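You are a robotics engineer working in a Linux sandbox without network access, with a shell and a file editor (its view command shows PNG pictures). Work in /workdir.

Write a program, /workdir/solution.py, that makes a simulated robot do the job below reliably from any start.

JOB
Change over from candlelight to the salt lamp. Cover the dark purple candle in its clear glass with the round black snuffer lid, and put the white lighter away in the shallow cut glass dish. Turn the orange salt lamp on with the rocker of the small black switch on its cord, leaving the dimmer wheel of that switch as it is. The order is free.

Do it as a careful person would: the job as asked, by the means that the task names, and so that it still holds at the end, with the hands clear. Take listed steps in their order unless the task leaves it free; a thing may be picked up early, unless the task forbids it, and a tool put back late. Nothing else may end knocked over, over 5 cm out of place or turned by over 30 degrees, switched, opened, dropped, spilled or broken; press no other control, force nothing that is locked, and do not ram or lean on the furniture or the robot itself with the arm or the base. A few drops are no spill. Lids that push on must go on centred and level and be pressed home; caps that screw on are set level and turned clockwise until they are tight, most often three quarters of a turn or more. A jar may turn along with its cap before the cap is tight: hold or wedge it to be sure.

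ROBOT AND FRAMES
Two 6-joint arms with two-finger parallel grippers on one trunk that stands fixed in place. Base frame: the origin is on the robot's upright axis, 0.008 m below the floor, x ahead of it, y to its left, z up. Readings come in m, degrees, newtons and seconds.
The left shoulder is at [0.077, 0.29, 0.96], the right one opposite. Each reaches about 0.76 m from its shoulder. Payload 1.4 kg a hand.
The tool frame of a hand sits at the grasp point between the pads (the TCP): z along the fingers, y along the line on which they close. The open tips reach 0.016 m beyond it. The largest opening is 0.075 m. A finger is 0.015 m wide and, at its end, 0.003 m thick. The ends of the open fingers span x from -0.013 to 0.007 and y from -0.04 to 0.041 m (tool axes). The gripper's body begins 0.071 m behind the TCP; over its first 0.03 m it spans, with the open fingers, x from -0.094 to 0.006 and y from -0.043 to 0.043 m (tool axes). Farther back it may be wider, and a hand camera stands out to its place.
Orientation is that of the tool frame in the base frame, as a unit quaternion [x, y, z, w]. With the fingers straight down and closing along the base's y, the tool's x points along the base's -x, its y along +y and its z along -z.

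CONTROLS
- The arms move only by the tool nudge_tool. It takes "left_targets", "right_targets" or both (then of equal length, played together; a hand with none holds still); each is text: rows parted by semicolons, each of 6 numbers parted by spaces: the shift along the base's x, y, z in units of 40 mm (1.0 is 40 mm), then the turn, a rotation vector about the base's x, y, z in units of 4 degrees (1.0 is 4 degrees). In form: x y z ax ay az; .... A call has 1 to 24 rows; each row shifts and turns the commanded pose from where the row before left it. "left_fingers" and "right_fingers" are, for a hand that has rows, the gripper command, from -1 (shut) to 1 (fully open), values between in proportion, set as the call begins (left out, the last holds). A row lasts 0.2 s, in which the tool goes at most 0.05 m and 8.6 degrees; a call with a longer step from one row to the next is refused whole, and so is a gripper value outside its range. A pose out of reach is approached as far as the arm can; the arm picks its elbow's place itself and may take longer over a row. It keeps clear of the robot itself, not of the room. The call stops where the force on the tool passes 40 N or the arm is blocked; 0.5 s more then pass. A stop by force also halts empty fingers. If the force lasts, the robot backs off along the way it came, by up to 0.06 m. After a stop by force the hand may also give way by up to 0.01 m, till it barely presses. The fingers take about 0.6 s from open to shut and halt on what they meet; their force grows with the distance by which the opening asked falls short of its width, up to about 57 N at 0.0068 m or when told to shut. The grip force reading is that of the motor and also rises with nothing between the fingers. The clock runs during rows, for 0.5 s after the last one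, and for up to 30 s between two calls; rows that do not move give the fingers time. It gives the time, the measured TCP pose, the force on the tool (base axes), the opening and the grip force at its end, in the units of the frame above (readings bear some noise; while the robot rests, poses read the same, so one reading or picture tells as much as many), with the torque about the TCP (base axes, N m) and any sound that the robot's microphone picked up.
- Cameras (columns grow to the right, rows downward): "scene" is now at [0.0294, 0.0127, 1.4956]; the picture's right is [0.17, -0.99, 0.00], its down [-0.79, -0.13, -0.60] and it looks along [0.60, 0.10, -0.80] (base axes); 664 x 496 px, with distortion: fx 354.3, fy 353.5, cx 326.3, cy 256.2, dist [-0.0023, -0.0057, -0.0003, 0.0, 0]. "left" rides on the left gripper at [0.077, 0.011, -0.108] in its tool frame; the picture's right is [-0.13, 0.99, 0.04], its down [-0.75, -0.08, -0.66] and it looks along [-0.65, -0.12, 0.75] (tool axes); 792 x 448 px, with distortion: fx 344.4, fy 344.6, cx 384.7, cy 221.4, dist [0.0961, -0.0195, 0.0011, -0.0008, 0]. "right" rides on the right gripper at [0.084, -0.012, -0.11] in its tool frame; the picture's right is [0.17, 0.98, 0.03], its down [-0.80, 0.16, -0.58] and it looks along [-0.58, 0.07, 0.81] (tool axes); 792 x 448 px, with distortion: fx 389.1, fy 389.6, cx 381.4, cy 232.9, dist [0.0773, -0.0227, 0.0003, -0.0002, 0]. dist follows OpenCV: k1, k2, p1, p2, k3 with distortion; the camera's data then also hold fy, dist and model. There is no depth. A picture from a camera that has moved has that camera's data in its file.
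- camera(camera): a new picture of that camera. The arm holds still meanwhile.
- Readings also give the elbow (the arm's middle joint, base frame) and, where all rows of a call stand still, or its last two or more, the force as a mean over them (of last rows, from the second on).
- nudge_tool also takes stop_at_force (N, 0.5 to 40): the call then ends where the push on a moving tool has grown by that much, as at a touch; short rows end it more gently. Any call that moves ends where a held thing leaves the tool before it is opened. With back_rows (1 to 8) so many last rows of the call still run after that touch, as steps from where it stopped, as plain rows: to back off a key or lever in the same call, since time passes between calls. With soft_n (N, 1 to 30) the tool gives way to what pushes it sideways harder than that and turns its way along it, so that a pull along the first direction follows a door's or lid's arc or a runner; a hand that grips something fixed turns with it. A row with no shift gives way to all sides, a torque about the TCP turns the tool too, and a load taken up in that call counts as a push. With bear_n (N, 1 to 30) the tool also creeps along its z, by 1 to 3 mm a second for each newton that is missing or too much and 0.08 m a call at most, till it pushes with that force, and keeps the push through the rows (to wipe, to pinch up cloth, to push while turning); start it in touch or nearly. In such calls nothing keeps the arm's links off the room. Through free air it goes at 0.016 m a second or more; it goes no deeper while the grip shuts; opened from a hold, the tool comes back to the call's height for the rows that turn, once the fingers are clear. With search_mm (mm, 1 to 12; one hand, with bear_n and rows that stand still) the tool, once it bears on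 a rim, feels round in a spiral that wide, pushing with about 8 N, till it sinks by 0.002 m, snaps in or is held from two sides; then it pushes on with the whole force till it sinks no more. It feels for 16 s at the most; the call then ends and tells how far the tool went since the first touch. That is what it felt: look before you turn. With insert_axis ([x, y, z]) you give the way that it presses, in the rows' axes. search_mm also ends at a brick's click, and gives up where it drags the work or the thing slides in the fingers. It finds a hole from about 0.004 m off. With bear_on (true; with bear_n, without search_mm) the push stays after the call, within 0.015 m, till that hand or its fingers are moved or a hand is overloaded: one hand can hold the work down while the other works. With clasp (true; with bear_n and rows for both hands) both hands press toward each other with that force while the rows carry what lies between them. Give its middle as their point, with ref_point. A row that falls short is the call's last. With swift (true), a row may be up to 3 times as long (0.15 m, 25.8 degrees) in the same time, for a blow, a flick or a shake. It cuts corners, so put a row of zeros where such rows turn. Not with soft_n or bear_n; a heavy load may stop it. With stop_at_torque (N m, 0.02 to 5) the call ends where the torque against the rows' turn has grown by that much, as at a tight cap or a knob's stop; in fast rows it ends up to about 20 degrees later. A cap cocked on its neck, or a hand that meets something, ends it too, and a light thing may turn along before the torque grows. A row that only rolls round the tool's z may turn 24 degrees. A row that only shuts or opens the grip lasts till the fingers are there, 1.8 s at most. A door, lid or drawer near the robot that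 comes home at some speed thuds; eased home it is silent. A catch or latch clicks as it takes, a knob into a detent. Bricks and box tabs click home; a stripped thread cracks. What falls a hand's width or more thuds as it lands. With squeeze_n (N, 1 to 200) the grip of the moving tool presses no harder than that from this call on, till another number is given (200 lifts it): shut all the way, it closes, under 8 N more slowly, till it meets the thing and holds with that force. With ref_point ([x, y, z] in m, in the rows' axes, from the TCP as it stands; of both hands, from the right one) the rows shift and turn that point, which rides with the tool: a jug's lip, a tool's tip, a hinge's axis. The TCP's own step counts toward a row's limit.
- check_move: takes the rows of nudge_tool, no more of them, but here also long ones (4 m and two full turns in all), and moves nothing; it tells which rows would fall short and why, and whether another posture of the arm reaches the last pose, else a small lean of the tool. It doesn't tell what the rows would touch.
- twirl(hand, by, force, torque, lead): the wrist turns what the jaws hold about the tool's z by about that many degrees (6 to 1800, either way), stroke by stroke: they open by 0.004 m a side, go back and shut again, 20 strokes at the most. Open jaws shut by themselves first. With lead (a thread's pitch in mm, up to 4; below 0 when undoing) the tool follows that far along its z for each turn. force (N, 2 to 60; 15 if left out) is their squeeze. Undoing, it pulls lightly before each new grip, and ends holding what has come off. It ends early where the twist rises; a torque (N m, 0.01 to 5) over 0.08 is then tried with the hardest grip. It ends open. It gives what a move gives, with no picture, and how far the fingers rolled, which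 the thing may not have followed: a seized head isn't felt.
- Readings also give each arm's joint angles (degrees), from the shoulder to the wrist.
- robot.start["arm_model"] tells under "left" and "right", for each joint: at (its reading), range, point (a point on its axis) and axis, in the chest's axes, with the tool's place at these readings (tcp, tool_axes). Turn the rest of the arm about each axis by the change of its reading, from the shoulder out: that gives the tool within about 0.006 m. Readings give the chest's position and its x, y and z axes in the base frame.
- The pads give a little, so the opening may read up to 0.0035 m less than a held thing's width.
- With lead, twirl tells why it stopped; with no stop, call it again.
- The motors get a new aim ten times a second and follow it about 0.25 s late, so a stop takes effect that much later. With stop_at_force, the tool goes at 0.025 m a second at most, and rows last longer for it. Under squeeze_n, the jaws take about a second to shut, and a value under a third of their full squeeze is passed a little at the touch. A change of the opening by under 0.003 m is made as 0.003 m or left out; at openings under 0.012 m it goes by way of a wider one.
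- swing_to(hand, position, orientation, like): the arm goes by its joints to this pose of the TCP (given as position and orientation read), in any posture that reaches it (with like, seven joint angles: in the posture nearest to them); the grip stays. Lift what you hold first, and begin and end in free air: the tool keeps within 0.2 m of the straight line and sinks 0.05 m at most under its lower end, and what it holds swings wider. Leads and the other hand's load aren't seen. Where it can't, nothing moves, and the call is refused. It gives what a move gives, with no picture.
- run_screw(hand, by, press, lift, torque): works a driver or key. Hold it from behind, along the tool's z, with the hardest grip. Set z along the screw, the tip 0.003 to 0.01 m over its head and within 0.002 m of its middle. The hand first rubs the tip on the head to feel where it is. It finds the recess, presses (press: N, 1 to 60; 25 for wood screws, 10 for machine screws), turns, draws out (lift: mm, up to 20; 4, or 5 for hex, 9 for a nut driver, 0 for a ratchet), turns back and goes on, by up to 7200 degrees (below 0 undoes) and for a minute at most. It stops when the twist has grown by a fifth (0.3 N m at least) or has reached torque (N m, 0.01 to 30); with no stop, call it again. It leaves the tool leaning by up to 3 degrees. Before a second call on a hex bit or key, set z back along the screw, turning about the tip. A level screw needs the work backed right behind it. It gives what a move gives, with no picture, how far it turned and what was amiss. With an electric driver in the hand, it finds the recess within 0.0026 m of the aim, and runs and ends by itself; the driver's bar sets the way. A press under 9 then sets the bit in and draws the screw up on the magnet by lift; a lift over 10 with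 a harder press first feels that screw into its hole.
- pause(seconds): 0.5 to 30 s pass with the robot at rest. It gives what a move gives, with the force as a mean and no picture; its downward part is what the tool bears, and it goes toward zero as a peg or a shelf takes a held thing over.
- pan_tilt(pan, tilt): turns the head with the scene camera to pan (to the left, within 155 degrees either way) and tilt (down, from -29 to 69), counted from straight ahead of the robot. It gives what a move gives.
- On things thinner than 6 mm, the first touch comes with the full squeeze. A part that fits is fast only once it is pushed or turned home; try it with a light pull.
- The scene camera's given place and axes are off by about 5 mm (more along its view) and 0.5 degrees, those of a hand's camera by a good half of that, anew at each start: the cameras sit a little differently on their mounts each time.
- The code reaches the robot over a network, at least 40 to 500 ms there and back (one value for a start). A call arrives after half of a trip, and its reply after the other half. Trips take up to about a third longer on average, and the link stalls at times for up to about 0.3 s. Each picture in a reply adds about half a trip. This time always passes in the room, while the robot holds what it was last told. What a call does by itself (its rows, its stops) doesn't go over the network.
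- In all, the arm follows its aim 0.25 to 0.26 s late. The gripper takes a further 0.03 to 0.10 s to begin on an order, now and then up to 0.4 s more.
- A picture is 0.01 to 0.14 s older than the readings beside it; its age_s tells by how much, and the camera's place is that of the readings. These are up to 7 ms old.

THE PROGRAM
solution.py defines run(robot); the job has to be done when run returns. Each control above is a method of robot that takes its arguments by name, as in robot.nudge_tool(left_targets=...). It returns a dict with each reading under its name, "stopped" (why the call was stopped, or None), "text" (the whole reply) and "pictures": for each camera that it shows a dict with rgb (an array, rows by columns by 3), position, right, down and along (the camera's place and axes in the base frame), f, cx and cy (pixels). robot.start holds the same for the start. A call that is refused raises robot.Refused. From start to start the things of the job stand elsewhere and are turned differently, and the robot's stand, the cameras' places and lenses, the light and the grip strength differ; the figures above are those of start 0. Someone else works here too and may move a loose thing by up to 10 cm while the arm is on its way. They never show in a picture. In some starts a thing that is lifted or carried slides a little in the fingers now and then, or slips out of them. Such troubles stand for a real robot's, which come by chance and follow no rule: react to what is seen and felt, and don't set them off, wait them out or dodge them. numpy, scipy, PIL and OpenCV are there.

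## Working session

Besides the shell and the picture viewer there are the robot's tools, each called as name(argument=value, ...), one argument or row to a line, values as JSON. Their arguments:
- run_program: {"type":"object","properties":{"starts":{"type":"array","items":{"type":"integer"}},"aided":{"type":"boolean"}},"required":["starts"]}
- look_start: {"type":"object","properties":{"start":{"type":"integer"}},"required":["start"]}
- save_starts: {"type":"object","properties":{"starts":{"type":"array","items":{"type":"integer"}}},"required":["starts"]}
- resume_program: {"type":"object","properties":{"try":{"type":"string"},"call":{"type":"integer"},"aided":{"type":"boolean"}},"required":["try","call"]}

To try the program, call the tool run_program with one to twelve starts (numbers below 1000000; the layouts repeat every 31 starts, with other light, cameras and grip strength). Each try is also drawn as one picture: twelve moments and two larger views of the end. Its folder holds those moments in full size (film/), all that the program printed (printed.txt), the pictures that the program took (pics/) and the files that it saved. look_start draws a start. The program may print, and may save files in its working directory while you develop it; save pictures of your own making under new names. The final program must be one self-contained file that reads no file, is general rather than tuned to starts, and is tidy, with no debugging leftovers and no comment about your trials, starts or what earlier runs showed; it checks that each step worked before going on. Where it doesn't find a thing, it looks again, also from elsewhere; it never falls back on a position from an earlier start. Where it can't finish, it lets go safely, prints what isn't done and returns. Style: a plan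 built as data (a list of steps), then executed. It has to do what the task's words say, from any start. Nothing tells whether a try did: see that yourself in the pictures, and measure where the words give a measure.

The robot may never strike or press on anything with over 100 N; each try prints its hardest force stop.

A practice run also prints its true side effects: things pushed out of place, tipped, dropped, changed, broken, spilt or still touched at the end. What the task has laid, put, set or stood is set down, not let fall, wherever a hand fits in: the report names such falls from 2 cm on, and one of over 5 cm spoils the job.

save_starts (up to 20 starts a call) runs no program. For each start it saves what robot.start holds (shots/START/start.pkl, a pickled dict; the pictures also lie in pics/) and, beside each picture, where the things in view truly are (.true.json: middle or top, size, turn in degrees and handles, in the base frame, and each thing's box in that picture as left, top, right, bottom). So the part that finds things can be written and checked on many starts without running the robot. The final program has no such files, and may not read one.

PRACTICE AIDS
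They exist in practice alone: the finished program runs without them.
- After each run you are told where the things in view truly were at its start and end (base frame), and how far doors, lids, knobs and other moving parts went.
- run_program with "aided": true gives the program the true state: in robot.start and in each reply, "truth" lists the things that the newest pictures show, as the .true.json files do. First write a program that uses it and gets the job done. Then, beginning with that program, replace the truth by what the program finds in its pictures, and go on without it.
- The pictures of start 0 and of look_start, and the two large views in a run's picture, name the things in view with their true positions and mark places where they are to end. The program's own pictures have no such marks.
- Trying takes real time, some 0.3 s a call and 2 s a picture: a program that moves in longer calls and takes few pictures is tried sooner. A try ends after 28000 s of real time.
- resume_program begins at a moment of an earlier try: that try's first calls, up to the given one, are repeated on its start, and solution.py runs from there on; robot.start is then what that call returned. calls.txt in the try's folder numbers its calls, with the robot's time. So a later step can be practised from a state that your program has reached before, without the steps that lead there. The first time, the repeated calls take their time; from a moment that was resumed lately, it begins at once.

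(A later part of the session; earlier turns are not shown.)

```bash
cd /workdir && cat src/c_things.py src/d_space.py
```

```text
# ---------------------------------------------------------------------------
# Finding the things by their outlines. A pose is (x, y, yaw in degrees); a row of an
# outline is (x, y, normal x, normal y, lower edge, upper edge, undercut of the lower edge).
# ---------------------------------------------------------------------------

LID_RADIUS, LID_HEIGHT, KNOB_RADIUS = 0.032, 0.026, 0.008
GLASS_RADIUS, GLASS_HEIGHT, WAX_RADIUS, WAX_HEIGHT = 0.029, 0.076, 0.026, 0.05
LIGHTER_SIZE, LIGHTER_NECK = np.array([0.08, 0.022, 0.0115]), 0.024
DISH_HALF, DISH_HEIGHT, DISH_FLARE, DISH_FLOOR = 0.041, 0.022, 0.005, 0.007
SWITCH_SIZE, DIAL_PLACE, DIAL_TOP = np.array([0.062, 0.024, 0.014]), 0.014, 0.02
LAMP_RADIUS, LAMP_HEIGHT = 0.052, 0.19


def ring(radius, low, high, count=24, uprights=0):
    """The outline of a cylinder; x points away from the camera."""
    normals = heading(np.arange(count) * 360 / count + 180 / count)[:, :2]
    rows = [[*(radius * n), *n, low, high, 0] for n in normals]
    rows += [[0, s * radius, 0, s, z, z, 0] for s in (1, -1)
             for z in np.linspace(low, high, uprights + 2)[1:-1]]
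    return np.array(rows)


def flanks(x0, x1, half, low, high, count, undercut=0):
    return np.array([[x, s * half, 0, s, low, high, undercut] for s in (1, -1)
                     for x in np.linspace(x0, x1, 2 * count + 1)[1::2]])


def end_face(x, sign, ys, low, high):
    return np.array([[x, y, sign, 0, low, high, 0] for y in ys])


def square(half, low, high, count=7, undercut=0):
    two = flanks(undercut - half, half - undercut, half, low, high, count, undercut)
    return np.r_[two, two[:, [1, 0, 3, 2, 4, 5, 6]]]


def channel(view, name):
    """Feature images of a view, made when first asked for."""
    if name not in view.channels:
        red, green, blue = np.moveaxis(np.log(blur(view.rgb, 0.7) + 12), 2, 0)
        light = np.log(view.light + 12)
        view.channels.update(red=red, blue=blue, white=blue - 0.4 * red,
                             orange=blur(red - green, 1.5),
                             grain=np.log(blur(abs(light - blur(light, 1.3)), 1.2) + 0.008))
    return view.channels[name]


class Probe:
    """Reads one view along the outlines of a thing, at many poses at once."""

    def __init__(self, view, poses, z, fine, is_round):
        self.view, self.z, self.fine = view, np.broadcast_to(z, len(poses))[:, None], fine
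        self.xy = poses[:, None, :2].astype(np.float32)
        sight = np.c_[poses[:, :2], self.z] - view.position
        pixel = norm(sight) / view.focal[0] / np.sqrt(np.maximum(-unit(sight)[:, 2], 0.05))
        self.weight = 1 / np.maximum(pixel, 0.0005)
        self.gap = np.maximum(1.3 * pixel, 0.001 if fine else 0.0035)[:, None, None]
        yaw = bearing(sight) if is_round else poses[:, 2]
        self.frame = turn(2, -yaw)[:, :2, :2].astype(np.float32)

    def read(self, name, outline, gaps):
        xy, normal = self.xy + outline[:, :2] @ self.frame, outline[:, 2:4] @ self.frame
        low, high, undercut = outline[:, 4:].T
        eye = self.view.position
        slant = ((xy - eye[:2]) * normal).sum(-1) / np.maximum(eye[2] - self.z, 0.01)
        top_shows = slant * (high - low) > -undercut
        xy = xy - normal * np.where(top_shows, 0, undercut)[..., None]
        z = self.z + np.where(top_shows, high, low)
        at = self.view.project(np.array([np.dstack([xy + g * self.gap * normal, z]) for g in gaps]))
        return sample(channel(self.view, name), at), (sample(self.view.free, at) > 0.99).all(0)

    def tally(self, contrast, seen):
        """Weighted sum of the softly limited contrasts, and the sum of the weights."""
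        value = np.tanh(contrast * (0.5 if self.fine else 1))
        return np.array([(value * seen).mean(1), seen.mean(1)]) * self.weight

    def step(self, name, outline, rise, width=1):
        """The channel rises by about `rise` from inside the outline to outside."""
        (inside, outside), seen = self.read(name, outline, (-width, width))
        return self.tally((outside - inside) / rise, seen)

    def line(self, name, outline, depth):
        """The outline is a thin dark line wherever it shows against something bright."""
        (inside, on, outside), seen = self.read(name, outline, (-1.3, 0, 1.3))
        return self.tally(np.maximum(np.minimum(inside, outside) - on, 0) / depth, seen)

    def against_ground(self, name, inner, outline):
        (inside,), seen = self.read(name, inner, (0,))
        (outside,), _ = self.read(name, outline, (2,))
        return np.median(outside, 1)[:, None] - inside, seen

    def filled(self, name, inner, outline, rise):
        """The channel is lower at the inner points than round the outline."""
        difference, seen = self.against_ground(name, inner, outline)
        return self.tally(difference / rise, seen)

    def clear(self, name, inner, outline, tolerance):
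        """The ground shows through at the inner points, dimmed by less than the tolerance."""
        difference, seen = self.against_ground(name, inner, outline)
        return self.tally(4 * (1 - difference / tolerance), seen)


def lid_cues(probe):
    edge = ring(LID_RADIUS, 0.0005, 0.003)
    return [probe.step("red", edge, 0.5),
            probe.filled("red", ring(0.016, 0.005, 0.005, 8), edge, 0.5)]


def candle_cues(probe):
    wax = ring(WAX_RADIUS, 0.006, WAX_HEIGHT, 20, 4)
    rim = probe.line("red", ring(GLASS_RADIUS - 0.0008, GLASS_HEIGHT, GLASS_HEIGHT, 32), 0.2)
    edge = probe.step("red", wax, 0.5)
    return [edge + rim * [[1], [0]] * (1 if probe.fine else 0.2),
            probe.filled("red", ring(0.012, 0.015, 0.04, 8), wax, 0.5)]


def lighter_cues(probe):
    end, half, top = LIGHTER_SIZE * [0.5, 0.5, 0.9]
    across = (-0.006, 0, 0.006)
    head = np.r_[flanks(LIGHTER_NECK, end, half, 0.002, top, 3), end_face(end, 1, across, 0.002, top)]
    body = np.r_[flanks(-end, LIGHTER_NECK, half, 0.004, top, 7), end_face(-end, -1, across, 0.004, top)]
    return [probe.step("red", head, 0.6),
            probe.step("blue", end_face(LIGHTER_NECK, -1, across, top, top), 0.6),
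            probe.step("white", body, -0.2)]


def dish_cues(probe):
    rim = square(DISH_HALF + 0.003, 0.001, DISH_HEIGHT, undercut=DISH_FLARE)
    wall = square(DISH_HALF - 0.005, 0.015, 0.015)
    return [probe.step("grain", rim, -0.5, 1.6), probe.filled("grain", wall, rim, -0.5),
            probe.clear("red", wall, rim, 0.8)]


def switch_cues(probe):
    end, half, top = SWITCH_SIZE * [0.5, 0.5, 0.9]
    beside_cord = (-0.009, -0.007, 0.007, 0.009)
    sides = flanks(-end, end, half, 0.002, top, 7)
    ends = np.r_[end_face(end, 1, beside_cord, 0.002, top), end_face(-end, -1, beside_cord, 0.002, top)]
    return [probe.step("red", sides, 0.25), probe.step("red", ends, 0.25),
            probe.filled("red", flanks(-end, end, 0.003, top, top, 4), sides, 0.25)]


def lamp_cues(probe):
    edge = ring(LAMP_RADIUS - 0.004, 0.01, LAMP_HEIGHT - 0.04, 16, 6)
    foot = ring(LAMP_RADIUS - 0.004, 0.005, 0.005)
    return [probe.step("orange", edge, -0.25, 3), probe.step("blue", foot[foot[:, 0] < 0], 0.5, 3),
            probe.filled("orange", ring(0.025, 0.03, 0.13, 8, 4), edge, -0.25)]


class Kind(NamedTuple):
    """How a thing shows in pictures."""
    cues: Callable
    period: int          # yaw after which it looks the same; 0 if it is round
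    least: float         # lowest score at which it counts as seen
    channel: str         # its most telling patch shows in this channel,
    contrast: float      # stands out by about this much,
    patch: tuple         # has this half length, half width and rounding,
    height: float        # and lies this high
    lead: float = 0.0    # and this far ahead of the middle


KINDS = {
    "lamp": Kind(lamp_cues, 0, 0.55, "orange", 0.2, (0, 0, 0.05), 0.08),
    "candle": Kind(candle_cues, 0, 0.72, "red", -0.4, (0, 0, WAX_RADIUS), 0.028),
    "lid": Kind(lid_cues, 0, 0.8, "red", -0.4, (0, 0, LID_RADIUS), 0.003),
    "dish": Kind(dish_cues, 90, 0.55, "grain", 0.3, (DISH_HALF, DISH_HALF, 0), 0.018),
    "lighter": Kind(lighter_cues, 360, 0.55, "red", -0.8, (0, 0, 0.009), 0.008, 0.032),
    "switch": Kind(switch_cues, 180, 0.7, "red", -0.2, (*SWITCH_SIZE[:2] / 2, 0), 0.008),
}


def box_distance(xy, length, width, rounding):
    """Signed distance from a rounded rectangle given by its half sizes."""
    beyond = abs(xy) - [length, width]
    return norm(np.maximum(beyond, 0)) + np.minimum(beyond.max(-1), 0) - rounding


def rate(kind, views, poses, z, fine=False):
    """How well the views bear out each pose, from 0 to about 1."""
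    sums = sum(np.array(kind.cues(Probe(v, poses, z, fine, not kind.period))) for v in views)
    cues = np.maximum(sums[:, 0] / (sums[:, 1] + 15), 0.01)
    return np.exp(np.log(cues).mean(0))


def pose_spread(kind, reach, steps, swing, turns):
    shifts = np.linspace(-reach, reach, steps)
    return np.stack(mesh(shifts, shifts, np.linspace(-swing, swing, turns) if kind.period else [0]), 1)


def likely_patches(kind, views, centre, radius, z):
    """Places where the views, laid over each other, show the thing's telling patch."""
    size = sum(kind.patch[1:])
    grid, stamp = Grid(centre, radius + 0.08, 0.002), Grid((0, 0), 0.07, 0.002)
    points, total, count = grid.at(z + kind.height), np.zeros(grid.xy.shape[:2], np.float32), 0.5
    for view in views:
        at = view.project(points)
        flat, seen = sample(channel(view, kind.channel), at), np.floor(sample(view.free, at))
        window = (int(5 * size / grid.cell),) * 2
        ground = cv2.blur(flat * seen, window) / (cv2.blur(seen, window) + 1e-6)
        total, count = total + np.tanh((flat - ground) / kind.contrast) * seen, count + seen
    response = 0
    for yaw in range(0, kind.period if kind.patch[0] else 1, 15):
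        edge = box_distance(stamp.xy @ turn(2, yaw)[:2, :2], *kind.patch) / min(0.5 * size, 0.008)
        inside, outside = (np.maximum(d, 0) * np.exp(-d ** 2) for d in (-edge, edge))
        kernel = inside / inside.sum() - outside / outside.sum()
        response = np.maximum(response, cv2.filter2D(total / count, -1, kernel))
    peaks = (response == ndimage.maximum_filter(response, 9)) & (response > 0)
    peaks &= norm(grid.xy - centre[:2]) < radius + kind.lead
    return grid.xy[peaks][np.argsort(-response[peaks])][:int(6 + 50 * radius)]


def refine(kind, views, pose, z):
    for reach, swing in ((0.003, 6), (0.0015, 3), (0.0006, 1.2)):
        poses = pose + pose_spread(kind, reach, 7, swing, 5)
        pose = poses[rate(kind, views, poses, z, True).argmax()]
    return pose


def candidates(name, views, centre, radius, z):
    """The likeliest poses of a thing round a place, best first, as (score, pose)."""
    kind = KINDS[name]
    yaws = np.arange(0, kind.period or 1, 15)
    seeds = likely_patches(kind, views, centre, radius, z)
    if not len(seeds):
        return []
    poses = np.array([np.c_[seed - kind.lead * heading(yaws)[:, :2], yaws] for seed in seeds])
    for spread, keep in ((pose_spread(kind, 0.004, 3, 0, 1), 8),
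                         (pose_spread(kind, 0.006, 5, 10, 5), 4),
                         (pose_spread(kind, 0.003, 5, 4, 3), 4)):
        poses = (poses[:, :, None] + spread).reshape(len(poses), -1, 3)
        scores = rate(kind, views, poses.reshape(-1, 3), z).reshape(len(poses), -1)
        order = np.argsort(-scores.max(1))[:keep]
        poses, scores = poses[order, scores.argmax(1)[order]][:, None], scores.max(1)[order]
    return list(zip(scores, poses[:, 0]))


def white_mark(views, middle):
    """How strongly the brightest small spot stands out on a dial's face at that place."""
    grid, total, weights = Grid(middle, 0.014, 0.0005), 0, 1e-6
    for view in views:
        if view.sees(middle):
            flat = sample(channel(view, "red"), view.project(grid.at(middle[2])))
            weight = norm(view.position - middle) ** -2
            total, weights = total + weight * cv2.morphologyEx(flat, cv2.MORPH_TOPHAT, disc(5)), weights + weight
    return np.max(total * (norm(grid.xy - middle[:2]) < 0.007)) / weights


# ---------------------------------------------------------------------------
# Free space: what stands on the table, and the room that an arm takes up.
# ---------------------------------------------------------------------------

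# Upright solids of each thing: (shift along x, half length, half width, rounding, height).
SOLIDS = {
    "lamp": [(0, 0, 0, LAMP_RADIUS + 0.008, LAMP_HEIGHT + 0.005)],
    "candle": [(0, 0, 0, GLASS_RADIUS, GLASS_HEIGHT)],
    "lid": [(0, 0, 0, LID_RADIUS, 0.008), (0, 0, 0, KNOB_RADIUS, LID_HEIGHT)],
    "dish": [(0, DISH_HALF, DISH_HALF, 0, DISH_HEIGHT)],
    "lighter": [(0, *LIGHTER_SIZE[:2] / 2, 0, LIGHTER_SIZE[2])],
    "switch": [(0, *SWITCH_SIZE[:2] / 2, 0, DIAL_TOP)],
}
FIXED, TALL = ("lamp", "switch"), ("lamp", "candle")
TALLEST, AMPLE = 0.22, 0.085


class Thing:
    """A thing where it was last seen: the middle of its foot, and its yaw."""

    def __init__(self, name, pose, z):
        self.name, self.foot, self.yaw = name, np.r_[pose[:2], z], pose[2]

    @property
    def pose(self):
        return np.r_[self.foot[:2], self.yaw]

    def point(self, local):
        return self.foot + np.asarray(local) @ turn(2, -self.yaw)

    def corners(self, margin=0.0):
        around = heading(np.arange(16) * 22.5 + 11.25)
        return self.point(np.concatenate([
            np.sign(around) * [length, width, 0] + around * (rounding + margin) + [x, 0, z]
            for x, length, width, rounding, height in SOLIDS[self.name] for z in (0, height)]))

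    def distance(self, points):
        local = (points - self.foot) @ turn(2, self.yaw)
        gaps = []
        for x, length, width, rounding, height in SOLIDS[self.name]:
            aside = box_distance(local[..., :2] - [x, 0], length, width, rounding)
            above = local[..., 2] - height
            gaps.append(np.where(np.minimum(aside, above) > 0, np.hypot(aside, above),
                                 np.maximum(aside, above)))
        return np.min(gaps, 0)


def hand_spheres(opening):
    """The gripper as rows (x, y, z, radius) in tool axes."""
    sections = [(0.016, 0.001, 0.003), (0.009, -0.0125, 0.005), (-0.008, -0.024, 0.009),
                (-0.027, -0.035, 0.017), (-0.048, -0.05, 0.027), (-0.07, -0.075, 0.01)]
    rows = [[x, sign * (opening / 2 + y), z, 0] for z, back, thick in sections for sign in (1, -1)
            for x, y in ((0.006, thick), (back / 2, thick * 0.7), (back, 0.003))]
    rows += [[x, y, -0.083, 0.012] for x in (-0.082, -0.057, -0.032, -0.006) for y in (-0.035, 0, 0.035)]
    rows += [[-0.044, 0, z, 0.036] for z in (-0.115, -0.14, -0.166)]
    rows += [[0.088, 0, -0.117, 0.024], [0.05, 0, -0.12, 0.012], [0.02, 0, -0.12, 0.012]]
    return np.array(rows)


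def arm_spheres(side, q, hand):
    """Centres and radii of spheres that cover the arm and the given hand."""
    elbow, wrist, knuckle, p, R = links(side, q)
    limb = [knuckle] + [wrist + (elbow - wrist) * share for share in (0, 0.2, 0.4, 0.6, 0.8, 1)]
    limb += [elbow + (ARM_BASE[side] - elbow) * share for share in (0.25, 0.5, 0.75)]
    centres = np.concatenate([p[..., None, :] + hand[:, :3] @ np.swapaxes(R, -1, -2),
                              np.stack(limb, -2)], -2)
    return centres, np.r_[hand[:, 3], [0.042] * len(limb)]


def bare_pixels(view, centre):
    """Where a view shows the cloth, or something as bright and smooth behind the table."""
    points = Grid(centre, 0.15, 0.005).at(centre[2])
    at = view.project(points[view.sees(points)])
    if len(at) < 200:
        return None
    red, orange, grain = (channel(view, name) for name in ("red", "orange", "grain"))
    level = np.median(sample(red, at))
    at = at[sample(red, at) >= level]
    bare = ((red > level - 0.55) & (orange < np.median(sample(orange, at)) + 0.3)
            & (grain < np.median(sample(grain, at)) + 0.6))
    _, labels, stats, _ = cv2.connectedComponentsWithStats(bare.astype(np.uint8), connectivity=4)
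    return bare & (stats[labels, cv2.CC_STAT_AREA] > 150)


def beyond_front_edge(xy, cloth):
    """How far places lie beyond the straight edge where the cloth ends toward the robot."""
    best = (-np.inf,)
    for normal in heading(bearing(-xy.mean(0)) + np.arange(-75, 76))[:, :2]:
        out = (xy @ normal - (xy @ normal).min()) / 0.005
        drop = np.convolve(np.bincount(out.astype(int), cloth), [-1] * 5 + [1] * 5, "valid")
        if drop.max() > best[0]:
            best = drop.max(), (out - drop.argmax() - 5) * 0.005
    return best[1]


def carve(views, masks, feet):
    """Raises a column on each foot for as long as it hides the cloth in nearly all views."""
    heights, doubt = np.zeros((2, len(feet)))
    for height in np.arange(0.012, TALLEST, 0.008):
        live = np.flatnonzero(doubt < 4)
        clear, covered = sum(sample(mask, view.project(feet[live] + height * UP))
                             for view, mask in zip(views, masks)).T
        taken = clear < 0.2 * covered - (0.3 if height > 0.1 else 0.1)
        doubt[live] = np.where(taken, np.maximum(doubt[live] - 0.5, 0), doubt[live] + 1)
        heights[live[taken & (doubt[live] < 2)]] = height + 0.004
    return heights


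class Room:
    """The things of the job, and a height map of all else, carved out of the views.

    Without views, all is taken to be as tall as the tallest thing."""

    def __init__(self, things, table, views=()):
        self.things, self.table = things, table
        self.centre = np.mean([thing.foot for thing in things.values()], 0)
        self.grid = Grid(self.centre, 0.5, 0.005)
        self.heights, self.inland = np.zeros((2,) + self.grid.xy.shape[:2], np.float32)
        if views:
            self.chart(views)
        else:
            self.heights[:] = TALLEST - 0.01
        self.heights[~self.known_zone()] = 1
        free = np.arange(0, 0.4, self.grid.cell) >= self.heights[..., None]
        self.field = ndimage.distance_transform_edt(free).astype(np.float32) * self.grid.cell

    def chart(self, views):
        views, masks = zip(*[(v, self.evidence(v, bare)) for v in views
                             if (bare := bare_pixels(v, self.centre)) is not None])
        feet = self.grid.at(self.table)
        near = np.min([norm(feet - thing.foot) for thing in self.things.values()], 0) < 0.28
        clear, covered = sum(sample(m, v.project(feet[near])) for v, m in zip(views, masks)).T
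        self.inland[near] = -beyond_front_edge(feet[near, :2], (clear - covered) / (clear + covered + 1))
        # Next to the switch there is only its cord, which lies flat.
        cells = (self.inland > 0.012) & (self.things["switch"].distance(feet) > 0.05)
        self.heights[cells] = carve(views, masks, feet[cells])

    def evidence(self, view, bare):
        """Two layers: where the view is clear of unknown things, and where it shows some."""
        mask = np.dstack([bare, ~bare]).astype(np.float32)
        for name in reversed(SOLIDS):
            if name in self.things:
                cv2.fillConvexPoly(mask, view.outline(self.things[name].corners(0.006)),
                                   (float(name not in TALL), 0))
        return mask * view.free[..., None]

    def known_zone(self):
        """The span between the arms and the things; there may be walls beyond it."""
        around = heading(np.arange(0, 360, 15))
        points = [base + 0.4 * around for base in ARM_BASE.values()]
        points += [thing.corners(0.055 if name in FIXED else 0.15) for name, thing in self.things.items()]
        hull = cv2.convexHull(self.grid.index(np.concatenate(points)).astype(np.int32))
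        return cv2.fillConvexPoly(np.zeros(self.heights.shape, np.uint8), hull, 1) > 0

    def distance(self, points, ignore=()):
        """How far points are from everything that stands on the table, up to AMPLE."""
        index = np.moveaxis(self.grid.index(points)[..., ::-1], -1, 0)
        level = (points[..., 2] - self.table) / self.grid.cell
        gap = ndimage.map_coordinates(self.field, [*index, level], order=1, mode="nearest")
        for name, thing in self.things.items():
            if name not in ignore:
                corners = thing.corners()
                near = ((points > corners.min(0) - AMPLE) & (points < corners.max(0) + AMPLE)).all(-1)
                gap[near] = np.minimum(gap[near], thing.distance(points[near]))
        return np.minimum(gap, AMPLE)

    def clearance(self, arm, q, hand, ignore=()):
        """The least gap round hand and forearm at each posture; fingers may touch the table."""
        centres, radii = arm_spheres(arm.side, q.reshape(-1, 6), hand)
        centres, radii = centres[:, :-5] + arm.shift, radii[:-5]
        over_table = centres[..., 2] - self.table
        over_table[:, np.flatnonzero(hand[:, 2] > -0.03)] = AMPLE
        gap = np.minimum(self.distance(centres, ignore), over_table + 0.003) - radii
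        return gap.min(1).reshape(q.shape[:-1])
```

```bash
cd /workdir && cat src/e_motion.py src/f_eyes.py
```

```text
# ---------------------------------------------------------------------------
# Moving an arm. Poses and joint angles are the true ones, not those that are read.
# ---------------------------------------------------------------------------

BACKLASH = 0.15


class Setback(Exception):
    """A step could not be carried through this time."""


def sag(q):
    """How far the links bend under their weight, as joint angles."""
    slopes = np.radians(np.cumsum(q[..., 1:4], -1) - [90, 104, 90])
    torques = np.cumsum((np.cos(slopes) * [8.1, 4.7, 1.4])[..., ::-1], -1)[..., ::-1]
    return torques @ (np.eye(3, 6, 1) * [[0.045], [0.045], [0.2]])


class Link:
    """Calls the robot and keeps its newest readings."""

    def __init__(self, robot):
        self.robot, self.state = robot, dict(robot.start)

    def call(self, name, **arguments):
        try:
            reply = getattr(self.robot, name)(**arguments)
        except self.robot.Refused as refusal:
            raise Setback(f"{name} was refused: {refusal}") from refusal
        self.state.update(reply)
        return reply


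class Arm:
    def __init__(self, link, side, calibration):
        self.link, self.side, self.calibration = link, side, calibration
        self.camera = HandCamera(link.state, side)
        self.aim, self.lead = self.read_pose(), np.zeros(6)
        self.slack, self.grip, self.load = 0.0, FULL_OPENING, np.zeros((0, 4))
        self.goal = self.pose()

    def read(self, name):
        return np.array(self.link.state[f"{self.side}_{name}"])

    def read_pose(self):
        return self.read("position"), Rotation.from_quat(self.read("orientation")).as_matrix()

    def read_joints(self):
        j, sign = self.read("joint angles"), 1 if self.side == "right" else -1
        return np.array([sign * j[0], j[1], j[3], j[4], sign * (90 - j[5]), sign * j[6]])

    @property
    def offsets(self):
        return self.calibration.fix[self.side][OFFSETS]

    @property
    def shift(self):
        return self.calibration.fix[self.side][SHIFT]

    def give(self, q):
        return sag(q) + np.eye(6)[0] * self.slack

    def joints(self):
        q = self.read_joints()
        return q + self.offsets + self.give(q)

    def pose(self):
        p, R = self.read_pose()
        model_p, model_R = forward(self.side, np.array([self.read_joints(), self.joints()]))
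        return p + model_p[1] - model_p[0] + self.shift, model_R[1] @ model_R[0].T @ R

    def solve(self, p, R):
        return inverse(self.side, p - self.shift, np.broadcast_to(R, p.shape + (3,)))

    def margin(self, q):
        """Degrees left to the nearest end of a joint's range."""
        return np.minimum(q - self.offsets - JOINT_LOW, JOINT_HIGH - q + self.offsets).min(-1)

    def hand(self):
        return np.r_[hand_spheres(self.read("opening")), self.load]

    def follow(self, path, pace=0.04, rest=0, **options):
        """Goes along a closely spaced joint path, `pace` metres to a row, then rests some rows."""
        p, R = forward(self.side, path - self.offsets - self.give(path))
        p, R = np.r_[[self.aim[0]], p + self.lead[:3]], np.r_[[self.aim[1]], spin(self.lead[3:]) @ R]
        effort = np.maximum(norm(np.diff(p, axis=0)) / pace,
                            norm(rotvec(R[1:] @ np.swapaxes(R[:-1], 1, 2))) / (150 * pace))
        clock = np.r_[0, np.cumsum(effort + 1e-9)]
        times = np.linspace(0, clock[-1], int(clock[-1]) + 2)
        p = np.transpose([np.interp(times, clock, axis) for axis in p.T])
        R = Slerp(clock, Rotation.from_matrix(R))(times)
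        rows = np.c_[np.diff(p, axis=0) / 0.04, (R[1:] * R[:-1].inv()).as_rotvec(degrees=True) / 4]
        end = forward(self.side, path[-1])
        self.aim, self.goal = (p[-1], R[-1].as_matrix()), (end[0] + self.shift, end[1])
        return self.play(np.r_[rows, np.zeros((rest, 6))], **options)

    def play(self, rows, **options):
        for first in range(0, len(rows), 24):
            yaw = self.read_joints()[0]
            text = "; ".join(" ".join(f"{v:.4f}" for v in row) for row in rows[first:first + 24])
            reply = self.link.call("nudge_tool", **options, **{
                f"{self.side}_targets": text, f"{self.side}_fingers": 2 * self.grip / FULL_OPENING - 1})
            self.slack = np.clip(self.slack + yaw - self.read_joints()[0], -BACKLASH, BACKLASH)
            if reply["stopped"]:
                self.aim, self.goal, self.lead = self.read_pose(), self.pose(), np.zeros(6)
                raise Setback(f"the {self.side} arm was stopped: {reply['stopped']}")
        return reply

    def line(self, *points, pace=0.012, **options):
        """Goes straight through the points without turning the tool."""
        corners = [self.goal[0], *points]
        way = np.concatenate([np.linspace(a, b, 9)[1:] for a, b in zip(corners, corners[1:])])
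        return self.follow(self.solve(way, self.goal[1]), pace, **options)

    def settle(self, within=0.001, axes=(1, 1, 1)):
        """Leads the soft joints on until the tool has come to its goal."""
        for _ in range(5):
            p, R = self.pose()
            miss = np.r_[(self.goal[0] - p) * axes, rotvec(self.goal[1] @ R.T)]
            if norm(miss[:3]) < within and norm(miss[3:]) < 1:
                break
            limit = np.repeat([0.025, 4], 3)
            self.lead = np.clip(self.lead + miss, -limit, limit)
            self.line(self.goal[0])

    def fingers(self, opening, **options):
        self.grip = opening
        self.play(np.zeros((1, 6)), **options)
        return self.read("opening")

    def route(self, room, target):
        """The joint path to a posture that best weighs its length against close passes."""
        ends = np.array([self.joints(), target])
        lifts = [[0, -up, fold, up - fold, 0, 0] for up, fold in
                 ((5, 0), (10, 0), (18, 0), (30, 0), (15, 15), (25, 20), (45, 35))]
        folded = np.c_[ends[:, :1], np.tile(FOLDED[1:5], (2, 1)), ends[:, 5:]]
        vias = np.r_[(ends[:, None] + lifts).reshape(-1, 6), folded]
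        nodes = np.r_[ends, np.clip(vias, JOINT_LOW + self.offsets, JOINT_HIGH + self.offsets)]
        a, b = np.triu_indices(len(nodes), 1)
        legs = np.linspace(nodes[a], nodes[b], 25, axis=1)
        gaps = room.clearance(self, legs, self.hand())
        length = np.maximum(norm(np.diff(forward(self.side, legs)[0], axis=1)).sum(1),
                            abs(nodes[a] - nodes[b]).max(1) / 300)
        costs = np.zeros((len(nodes),) * 2)
        costs[a, b] = 0.03 + length * (1 + (np.maximum(0.04 - gaps, 0) / 0.02) ** 4).mean(1)
        costs[a, b] *= gaps.min(1) >= min(0.008, *gaps[0, [0, -1]] - 0.002)
        before, stops = dijkstra(costs, False, 1, True)[1], [0]
        if before[0] < 0:
            raise Setback(f"there is no free way for the {self.side} arm")
        while stops[-1] != 1:
            stops.append(before[stops[-1]])
        return np.concatenate([np.linspace(nodes[i], nodes[j], 40) for i, j in zip(stops, stops[1:])])

    def travel(self, room, target, pace=0.04):
        path = self.route(room, target)
        self.lead = np.zeros(6)
        self.follow(path[1:], pace, rest=1)

    def fold(self, room, yaw):
        target = FOLDED + np.eye(6)[0] * yaw + self.offsets
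        if abs(target - self.joints()).max() > 6:
            self.travel(room, target)

    def look(self):
        q = self.read_joints()
        picture = self.link.call("camera", camera=self.side)["pictures"][self.side]
        view = View(self.side, picture, q, self.give(q))
        view.free = self.camera.unmasked(self.read("opening"), self.load[:, :3])
        self.calibration.place(view)
        return view


# ---------------------------------------------------------------------------
# Looking: the survey of the table, and finding a thing again.
# ---------------------------------------------------------------------------

TABLE_GUESS = 0.76
SITES = {"lid": ("candle", GLASS_HEIGHT), "lighter": ("dish", DISH_FLOOR)}


def around(point, radius):
    return point + np.r_[np.zeros((2, 3)), radius * heading(np.arange(0, 360, 60))]


def lookouts(arm, room, targets, count, distance):
    """Postures from which the hand's camera shows the targets well, each from a new side."""
    yaw = bearing(targets.mean(0) - ARM_BASE[arm.side])
    q = np.random.default_rng(0).uniform([yaw - 30, -25, 30, 0, -35, -100],
                                         [yaw + 30, 80, 125, 86, 35, 100], (12000, 6))
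    q = q[arm.margin(q) > 0]
    p, R = forward(arm.side, q)
    eye = p + arm.shift + R @ arm.camera.place
    sight = targets - eye[:, None]
    free = np.pad(arm.camera.unmasked(arm.read("opening"), arm.load[:, :3]).astype(np.uint8), 1)
    inset = np.clip(cv2.distanceTransform(free, cv2.DIST_L2, 3) / 50, 0, 1)
    worth = sample(inset, arm.camera.pixels(sight @ R @ arm.camera.axes))
    worth *= np.minimum(distance / norm(sight), 1) * np.sqrt(np.maximum(-unit(sight)[..., 2], 0))
    best = np.argsort(-worth.sum(1))[:6000]
    best = best[room.clearance(arm, q[best], arm.hand()) > 0.035]
    q, eye, worth = q[best], eye[best], worth[best]
    chosen, shown, novelty = [], np.zeros(len(targets)), np.ones(len(q))
    for _ in range(min(count, len(q))):
        pick = ((worth / (0.5 + shown)).sum(1) * novelty).argmax()
        chosen.append(q[pick])
        shown += worth[pick]
        novelty *= 1 - np.exp(-(norm(eye - eye[pick]) / 0.09) ** 2)
        novelty *= 1 - 0.5 * np.exp(-((q[:, 5] - q[pick, 5]) / 35) ** 2)
    return sorted(chosen, key=lambda posture: posture[5])


class Scene:
    """The robot's arms and cameras, and what it knows of the table."""

    def __init__(self, robot):
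        self.link = Link(robot)
        self.calibration = Calibration(TABLE_GUESS)
        self.arms = [Arm(self.link, side, self.calibration) for side in SIDES]
        self.things, self.room, self.workers = {}, None, []

    @property
    def table(self):
        return self.calibration.table

    def look_with_head(self, pan=None):
        if pan is not None:
            self.link.call("pan_tilt", pan=float(pan), tilt=50)
        view = View("scene", self.link.call("camera", camera="scene")["pictures"]["scene"])
        self.calibration.place(view)
        for arm in self.arms:
            centres, radii = arm_spheres(arm.side, arm.joints(), arm.hand())
            sizes = 1.2 * (radii + 0.014) * view.focal[0] / norm(centres - view.position)
            for at, size in zip(view.project(centres + arm.shift).astype(int), sizes):
                cv2.circle(view.free, at.tolist(), int(size), 0, -1)
        return view

    def open_arms(self):
        """Lifts both hands and swings them out of the head camera's view."""
        for arm, yaw in zip(self.arms, (80, -80)):
            q = arm.joints()
            raised, aside = (np.r_[angle, FOLDED[1:]] for angle in (q[0], yaw))
            arm.follow(np.r_[np.linspace(q, raised, 20), np.linspace(raised, aside, 40)])

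    def glance(self):
        """Finds the part of the table where lamp, candle and lid stand together."""
        ahead, best = self.link.state["head pan, tilt"][0], (0, {})
        for pan in ahead + np.array([0, 45, -45, 90, -90]):
            view = self.look_with_head(np.clip(pan, -150, 150))
            for score, candle in candidates("candle", [view], 0.5 * heading(pan), 0.5, self.table):
                found = {"candle": candle}
                for name in ("lid", "lamp"):
                    for more, pose in candidates(name, [view], candle, 0.35, self.table)[:1]:
                        score, found[name] = score + more, pose
                best = max(best, (score, found), key=lambda entry: entry[0])
            if best[0] > 2.0:
                break
        if not best[1]:
            raise Setback("the things are nowhere in sight")
        self.room = Room({name: Thing(name, pose, self.table) for name, pose in best[1].items()},
                         self.table)

    def use(self, arm):
        """Folds the other arm out of the way."""
        for other in self.workers:
            if other is not arm:
                away = 35 if other.side == "left" else -35
                other.fold(self.room, bearing(self.room.centre - ARM_BASE[other.side]) + away)
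        return arm

    def look_around(self, arm, targets, count, distance):
        views = []
        for posture in lookouts(self.use(arm), self.room, targets, count, distance):
            arm.travel(self.room, posture)
            views.append(arm.look())
        return views

    def survey(self):
        """Looks the table over from all sides, calibrates the arms on it and finds the things."""
        self.open_arms()
        self.glance()
        centre = self.room.centre
        views = [self.look_with_head(bearing(centre))]
        targets = np.concatenate([around(thing.foot, 0.11) for thing in self.room.things.values()])
        for arm in self.arms:
            if norm((centre - ARM_BASE[arm.side])[:2]) < 0.75:
                self.workers.append(arm)
                own = self.look_around(arm, targets, 7, 0.3)
                self.calibration.pin_fingers(arm.side, arm.camera, own)
                views += own
        self.calibration.add(views, centre, 0.3, SURVEY_STAGES)
        for name in KINDS:
            near, radius = (self.things["lamp"].foot, 0.18) if name == "switch" else (centre, 0.35)
            self.things[name] = self.find(name, views, near, radius) or self.search(name, near, radius)
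        self.room = Room(self.things, self.table, views)

    def unhidden(self, name, views):
        screens = [self.things[tall].corners(-0.003) for tall in TALL if tall in self.things]
        return views if name in TALL + ("lid",) else [view.past(screens) for view in views]

    def find(self, name, views, near, radius):
        """The thing as the views show it round a place, on the table or on its site; else None."""
        views, kind, found = self.unhidden(name, views), KINDS[name], []
        others = [thing for thing in self.things.values() if thing.name != name]
        for score, pose in candidates(name, views, near, radius, self.table):
            if all(other.distance(np.r_[pose[:2], self.table]) > 0.005
                   for other in others if other.foot[2] < self.table + 0.003):
                found.append((score, pose, self.table))
        site, height = SITES.get(name, (None, 0))
        if site in self.things:
            z = self.table + height
            found += [(*entry, z) for entry in candidates(name, views, self.things[site].foot, 0.03, z)]
        score, pose, z = max(found, key=lambda entry: entry[0], default=(0, None, None))
        return Thing(name, refine(kind, views, pose, z), z) if score >= kind.least else None

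    def search(self, name, near, radius):
        """Looks for a thing from new places, over ever more of the table."""
        views = []
        for spread in (0.5 * radius, radius):
            for arm in self.workers:
                views += self.look_around(arm, around(near, spread), 3, 0.3)
                if thing := self.find(name, views, near, radius + spread):
                    return thing
        raise Setback(f"the {name} is nowhere in sight")

    def locate(self, name, arm, near=None):
        """Looks at a thing afresh, and for it if it is not near where it should be."""
        near = self.things[name].foot if near is None else near
        views = self.look_around(arm, around(near, 0.04), 2, 0.2)
        self.things[name] = self.find(name, views, near, 0.13) or self.search(name, near, 0.25)
        return self.things[name]

    def sight_offset(self, name, view):
        """How far a thing seems to lie from its known place, across the line of sight.

        None if the view does not show it there."""
        thing, kind, views = self.things[name], KINDS[name], self.unhidden(name, [view])
        across = np.linalg.svd([thing.foot - view.position])[2][1:]
        offset = np.zeros(3)
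        for span, fine in ((0.006, False), (0.003, True), (0.001, True), (0, False)):
            offsets = offset + np.stack(mesh(*[np.linspace(-span, span, 7)] * 2), 1) @ across
            scores = rate(kind, views, thing.pose + offsets * [1, 1, 0], thing.foot[2] + offsets[:, 2], fine)
            offset = offsets[scores.argmax()]
        return offset if scores.max() >= kind.least and norm(offset) < 0.007 else None
```

```bash
cd /workdir && cat src/g_plans.py src/h_job.py dev/logger.py dev/x2.py
```

```text
# ---------------------------------------------------------------------------
# Choosing how to take, set down, slide and press.
# ---------------------------------------------------------------------------

PAD = np.array([-0.002, 0, 0.009])
HOVER, LEAST_GAP, NEVER = 0.055, 0.007, 1e4
TILTS = np.arange(-30, 51, 4)
APPROACH_OPENING = {"lid": 0.04, "lighter": 0.044}
HELD_WIDTH = {"lid": 2 * KNOB_RADIUS, "lighter": LIGHTER_SIZE[1]}


class Move(NamedTuple):
    """A tool pose for one arm, with the cost of all that goes with it."""
    cost: float
    arm: Arm
    position: np.ndarray
    axes: np.ndarray
    to: np.ndarray = None
    tilt: float = 0.0


def tool_axes(toward, tilt, bank=0, roll=0):
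    """The fingers lean from straight down toward a bearing; unbanked, they close level."""
    return turn(2, toward) @ turn(0, bank) @ turn(1, -tilt) @ np.diag([-1.0, 1, -1]) @ turn(2, roll)


def lowest_tip(R, opening=0.0):
    """The lowest place on the fingertips, counted from the TCP."""
    tips = hand_spheres(opening)[:12, :3] @ np.swapaxes(R, -1, -2)
    share = np.exp(-tips[..., 2:] / 0.0005)
    return (tips * share).sum(-2) / share.sum(-2)


def strain(arm, room, p, R, opening, ignore):
    """How awkward it is to come down on each pose; NEVER where it cannot be done."""
    q = arm.solve(p, R)
    margin = np.minimum(arm.margin(q), arm.margin(arm.solve(p + HOVER * UP, R)) + 6)
    gap = np.zeros(margin.shape)
    for part in np.array_split(np.argwhere(margin > 0), margin.size // 20000 + 1):
        gap[tuple(part.T)] = room.clearance(arm, q[tuple(part.T)], hand_spheres(opening), ignore)
    cost = (np.maximum(15 - margin, 0) / 10) ** 2 + (np.maximum(0.03 - gap, 0) / 0.012) ** 2
    return np.where(gap > LEAST_GAP, cost + (q[..., 4] / 60) ** 2 + (q[..., 5] / 200) ** 2, NEVER)


def cheapest(moves, trouble):
    best = min(moves, key=lambda move: move.cost)
    if best.cost >= NEVER:
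        raise Setback(trouble)
    return best


def grip_place(name, R, toward, reach):
    """The TCP, counted from the thing's foot, for a grip that far beyond the thing's middle."""
    p = heading(toward) * np.asarray(reach)[..., None] - R @ PAD
    p[..., 2] = (0.012 if name == "lid" else 0.001) - lowest_tip(R, HELD_WIDTH[name])[..., 2]
    return p


def plan_setting(arm, room, name, tilt, foot):
    """The best way to set down a thing taken at this tilt; its foot is given in tool axes."""
    if name == "lid":
        site, height = room.things["candle"], GLASS_HEIGHT
        toward, slant, bank = mesh(np.arange(0, 360, 6), [0, -4, 4], [0])
        cost = abs(slant)
    else:
        site, height = room.things["dish"], DISH_FLOOR
        corner, askew, slant, bank = mesh([45, 135, 225, 315], [0, -8, 8], [0, -8, 8], [0, -12, 12])
        toward, cost = site.yaw + corner + askew, (abs(askew) + abs(slant)) / 6 + abs(bank) / 12
    R = tool_axes(toward, tilt + slant, bank)
    lift = height + 0.0005 * abs(slant) + 0.0002 * abs(bank)
    p = site.foot + lift[:, None] * UP - R @ foot
    cost = cost + strain(arm, room, p, R, HELD_WIDTH[name] + 0.012,
                         (name,) if name == "lid" else (name, "dish"))
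    best = cost.argmin()
    return Move(cost[best], arm, p[best], R[best])


def grip_table(arm, room, thing, feet):
    """Grips as (costs, TCP from the foot, axes, tilt), were the thing at each of the feet."""
    is_lid = thing.name == "lid"
    tilts, reaches = mesh(TILTS, [0] if is_lid else [0, -0.009, -0.018, 0.009])
    level = tool_axes(0, tilts)
    in_hand = -rotate(np.swapaxes(level, 1, 2), grip_place(thing.name, level, 0, reaches))
    setting = np.array([plan_setting(arm, room, thing.name, *hold).cost for hold in zip(tilts, in_hand)])
    if is_lid:
        hold, toward, askew, bank = mesh(np.arange(len(tilts)), np.arange(0, 360, 8), [0], [0])
    else:
        hold, toward, askew, bank = mesh(np.arange(len(tilts)), thing.yaw + np.array([0, 180]),
                                         [0, -12, 12], [0, -10, 10])
    usable = setting[hold] <= max(setting.min(), NEVER - 1)
    hold, toward, askew, bank = (values[usable] for values in (hold, toward, askew, bank))
    tilt, reach = tilts[hold], reaches[hold]
    R = tool_axes(toward + askew, tilt, bank)
    p = grip_place(thing.name, R, toward, reach)
    cost = setting[hold] + (tilt / 40) ** 2 + (reach / 0.013) ** 2 + abs(askew) / 8 + abs(bank) / 5
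    return (cost + strain(arm, room, feet[:, None] + p, R, APPROACH_OPENING[thing.name], (thing.name,)),
            p, R, tilt)


def plan_taking(arms, room, thing):
    """The best grip with which the thing can also be set down; its cost is NEVER if none is."""
    moves = []
    for arm in arms:
        (cost,), p, R, tilt = grip_table(arm, room, thing, thing.foot[None])
        best = cost.argmin()
        moves.append(Move(cost[best], arm, thing.foot + p[best], R[best], tilt=tilt[best]))
    return min(moves, key=lambda move: move.cost)


def pokes(arm, point, swings, tilts, rolls):
    """Tool axes for touching with shut fingers, the TCP from the touched point, and the tilts."""
    swing, tilt, roll = mesh(swings, tilts, rolls)
    R = tool_axes(bearing(point - ARM_BASE[arm.side]) + swing, tilt, roll=roll)
    return R, -lowest_tip(R), tilt


def plan_press(arms, room, point):
    moves = []
    for arm in arms:
        R, p, tilt = pokes(arm, point, np.arange(-60, 61, 10), np.arange(0, 61, 3), np.arange(-110, 111, 10))
        cost = (tilt / 30) ** 2 + strain(arm, room, point + p - 0.004 * UP, R, 0, ("switch",))
        fingers = point + p[:, None] + hand_spheres(0)[:, :3] @ np.swapaxes(R, 1, 2)
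        from_dial = norm(fingers - room.things["switch"].point([DIAL_PLACE, 0, DIAL_TOP])).min(1)
        cost += (np.maximum(0.03 - from_dial, 0) / 0.008) ** 2
        moves.append(Move(cost.min(), arm, point + p[cost.argmin()], R[cost.argmin()]))
    return cheapest(moves, "the switch is out of reach")


def free_feet(room, thing, grid):
    """Which cells of the grid the thing could lie on, turned as it is."""
    rim = thing.corners()
    rim = (np.linspace(rim, np.roll(rim, 1, 0), 5).reshape(-1, 3) - thing.foot) * [1, 1, 0]
    points = grid.at(room.table + 0.004)[:, :, None] + np.unique(rim.round(4), axis=0)
    gap = np.minimum(room.distance(points, (thing.name,)),
                     sample(room.inland, room.grid.index(points)) - 0.004).min(2)
    return gap >= min(0.007, gap[grid.size // 2, grid.size // 2] - 0.001)


def plan_slide(arms, room, thing):
    """The first of the straight pulls that bring a thing to where it can be taken."""
    grid = Grid(thing.foot, 0.22, 0.014)
    free = free_feet(room, thing, grid)
    feet = grid.at(thing.foot[2])[free].astype(float)
    number = np.where(free, np.cumsum(free).reshape(free.shape) - 1, -1)
    spots = thing.point([[0, 0, LID_HEIGHT]] if thing.name == "lid" else
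                        [[x, 0, LIGHTER_SIZE[2]] for x in (-0.003, -0.026, 0.014)]) - thing.foot
    options, strains = [], []
    for arm in arms:
        R, p, tilt = pokes(arm, thing.foot, [-40, -20, 0, 20, 40], [20, 38, 48, 54, 58],
                           [-108, -88, -55, 0, 55, 88, 108])
        for spot in spots:
            options += [(arm, *pose) for pose in zip(spot + p, R)]
            strains.append((tilt / 50) ** 2 + 30 * norm(spot[:2])
                           + strain(arm, room, feet[:, None] + spot + p, R, 0, (thing.name,)))
    strains = np.concatenate(strains, 1).astype(np.float32)
    a, b = np.triu_indices(len(feet), 1)
    cells = np.round(grid.index(np.linspace(feet[a], feet[b], 14, axis=1))).astype(int)
    passed = number[cells[..., 1], cells[..., 0]]
    length = norm(feet[a] - feet[b])
    legs, choice = np.zeros((2, len(feet), len(feet)))
    for k in np.flatnonzero((passed >= 0).all(1) & (length < 0.2)):
        worst = strains[passed[k]].max(0)
        legs[a[k], b[k]] = 1 + 0.5 * worst.min() + 10 * length[k] if worst.min() < NEVER else 0
        choice[a[k], b[k]] = choice[b[k], a[k]] = worst.argmin()
    here = number[grid.size // 2, grid.size // 2]
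    cost, before = dijkstra(legs, False, here, True)
    cost[here] = np.inf
    reached = np.isfinite(cost)
    cost[reached] += np.min([grip_table(arm, room, thing, feet[reached])[0].min(1) for arm in arms], 0)
    stop = cost.argmin()
    while before[stop] >= 0 and before[stop] != here:
        stop = before[stop]
    arm, p, R = options[int(choice[here, stop])]
    return Move(cost.min(), arm, thing.foot + p, R, feet[stop] + p)


# ---------------------------------------------------------------------------
# The job.
# ---------------------------------------------------------------------------

def hover_over(scene, move, name, height=HOVER):
    """Goes over a pose and checks that the named thing is still there.

    Returns the pose's position as corrected by that look, or None if the thing has moved."""
    arm, known = scene.use(move.arm), scene.things[name]
    posture = arm.solve(move.position + height * UP, move.axes)
    arm.travel(scene.room, posture)
    offset = scene.sight_offset(name, arm.look())
    if offset is None:
        seen = scene.locate(name, arm)
        if norm(seen.foot - known.foot) > 0.005:
            return None
        offset = seen.foot - known.foot
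        arm.travel(scene.room, posture)
    return move.position + offset


def come_down(arm, position, pause):
    """Lowers the tool onto a position, truing it up at the pause's height."""
    arm.line(position + pause * UP)
    arm.settle()
    arm.line(position, pace=0.005)


def rise(arm, height=HOVER):
    arm.line(arm.goal[0] + height * UP)


def slide(scene, name, move):
    arm = move.arm
    arm.grip = 0
    position = hover_over(scene, move, name)
    if position is not None:
        shift = move.to - move.position
        come_down(arm, position - 0.006 * UP, 0.014)
        arm.line(arm.goal[0] + shift, pace=0.008)
        rise(arm)
        scene.locate(name, arm, scene.things[name].foot + shift)


def take(scene, name):
    """Picks a thing up, after pulling it within reach if need be. Returns arm, tilt and foot."""
    for _ in range(10):
        thing = scene.things[name]
        move = plan_taking(scene.workers, scene.room, thing)
        if move.cost > 8 and (pull := plan_slide(scene.workers, scene.room, thing)).cost < min(move.cost - 1, NEVER):
            slide(scene, name, pull)
            continue
        if move.cost >= NEVER:
            break
        arm = move.arm
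        arm.grip = APPROACH_OPENING[name]
        position = hover_over(scene, move, name)
        if position is None:
            continue
        come_down(arm, position, 0.017)
        arm.settle(0.0015)
        if abs(arm.fingers(0) - HELD_WIDTH[name]) > 0.005:
            raise Setback(f"the fingers did not close on the {name}")
        p, R = arm.pose()
        foot = thing.foot + position - move.position
        arm.load = np.pad((thing.corners() - thing.foot + foot - p) @ R, ((0, 0), (0, 1)))
        del scene.things[name]
        rise(arm)
        return arm, move.tilt, (foot - p) @ R * [1, 0, 1]
    raise Setback(f"the {name} cannot be got hold of")


def put(scene, name):
    arm, tilt, foot = take(scene, name)
    site, height = SITES[name]
    position = None
    while position is None:
        move = cheapest([plan_setting(arm, scene.room, name, tilt, foot)], f"the {site} is out of reach")
        position = hover_over(scene, move, site, 0.04)
    come_down(arm, position - 0.002 * UP, 0.02 if name == "lighter" else 0.01)
    arm.fingers(HELD_WIDTH[name] + 0.012)
    arm.load = arm.load[:0]
    scene.things[name] = Thing(name, scene.things[site].pose, scene.table + height)
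    rise(arm)
    scene.locate(name, arm)


import pickle as _pk,time as _tm
class Spy:
    def __init__(s,robot):
        s._r=robot; s.Refused=robot.Refused; s.start=robot.start; s.log=[s._cp('start',{},robot.start)]
    def _cp(s,n,kw,r):
        r=dict(r); r['call']=n; r['args']=kw
        r['pictures']={k:dict(v) for k,v in (r.get('pictures') or {}).items()} if n=='start' else {}
        return r
    def __getattr__(s,n):
        def f(**kw):
            r=getattr(s._r,n)(**kw); s.log.append(s._cp(n,kw,r)); return r
        return f
    def truth(s):
        T={}
        for r in s.log: T.update({t['name']:t for t in r.get('truth') or []})
        return T
VIEWS=[];SPY=[]
_vi=View.__init__
def _vinit(s,camera,picture,*a,**k):
    _vi(s,camera,picture,*a,**k); s.ncall=len(SPY[0].log)-1 if SPY else 0; VIEWS.append(s)
View.__init__=_vinit
def _vd(v):
    d=dict(v.__dict__); d['channels']={}; d['light']=None; d['free']=np.packbits(v.free>.5); d['rgb']=cv2.imencode('.png',v.rgb)[1]; return d
def dump(sc,**extra):
    cal=sc.calibration
    _pk.dump(dict(log=SPY[0].log,views=[_vd(v) for v in VIEWS],fix=cal.fix,table=cal.table,survey=[VIEWS.index(v) for v in cal.views if v in VIEWS],
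       place={a.side:a.camera.place for a in sc.arms},workers=[a.side for a in sc.workers],
       things={n:(t.pose,t.foot[2]) for n,t in (sc.room.things if sc.room else {}).items()},**extra),open('log.pkl','wb'))
NOTES=[]
def note(*a):
    NOTES.append((len(SPY[0].log)-1,len(VIEWS)-1)+a)
def _wrap(owner,name,fmt):
    f=getattr(owner,name) if owner else globals()[name]
    def g(*a,**k):
        t=_tm.process_time(); r=f(*a,**k)
        x=fmt(r,*a,**k)
        if x is not None: note(name,x,round(_tm.process_time()-t,1))
        return r
    if owner: setattr(owner,name,g)
    else: globals()[name]=g
def _mv(m,*a,**k):
    return dict(side=m.arm.side,cost=round(float(m.cost),1),tilt=int(np.degrees(np.arccos(-m.axes[2,2]))),q=m.arm.solve(m.position,m.axes).round(),to=None if m.to is None else ((m.to-m.position)[:2]*1000).round())
for _n in('plan_taking','plan_slide','cheapest'): _wrap(None,_n,_mv)
_wrap(Scene,'find',lambda r,s,n,v,*a:(n,None if r is None else np.r_[r.foot,r.yaw].round(4),len(v)))
_wrap(Scene,'sight_offset',lambda r,s,n,v:(n,None if r is None else (r*1000).round(1),np.r_[s.things[n].foot,s.things[n].yaw].round(4)))
_wrap(Arm,'follow',lambda r,s,*a,**k:(s.side,s.goal[0].round(4),((s.pose()[0]-s.goal[0])*1000).round(1),rotvec(s.pose()[1]@s.goal[1].T).round(1),(s.lead[:3]*1000).round(1)))
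def run(robot):
    import traceback
    SPY.append(Spy(robot)); sc=Scene(SPY[0])
    try:
        sc.survey()
        put(sc,'lid'); put(sc,'lighter')
        sw=sc.things['switch']; V=sc.calibration.views
        if white_mark(V,sw.point([.014,0,DIAL_TOP]))<white_mark(V,sw.point([-.014,0,DIAL_TOP])): sw.yaw+=180
        m=plan_press(sc.workers,sc.room,sw.point([-.022,0,.017])); arm=m.arm; arm.grip=0
        p=hover_over(sc,m,'switch'); sc.look_with_head()
        come_down(arm,p,.008)
        for k in range(12):
            r=arm.line(arm.goal[0]-.003*UP,rest=2)
            if SPY[0].truth()['salt lamp switch']['now']>5: print(r['text'][-200:]); break
        rise(arm,.07); arm.look(); sc.look_with_head()
    except Exception: traceback.print_exc()
    finally: dump(sc,notes=NOTES)
```

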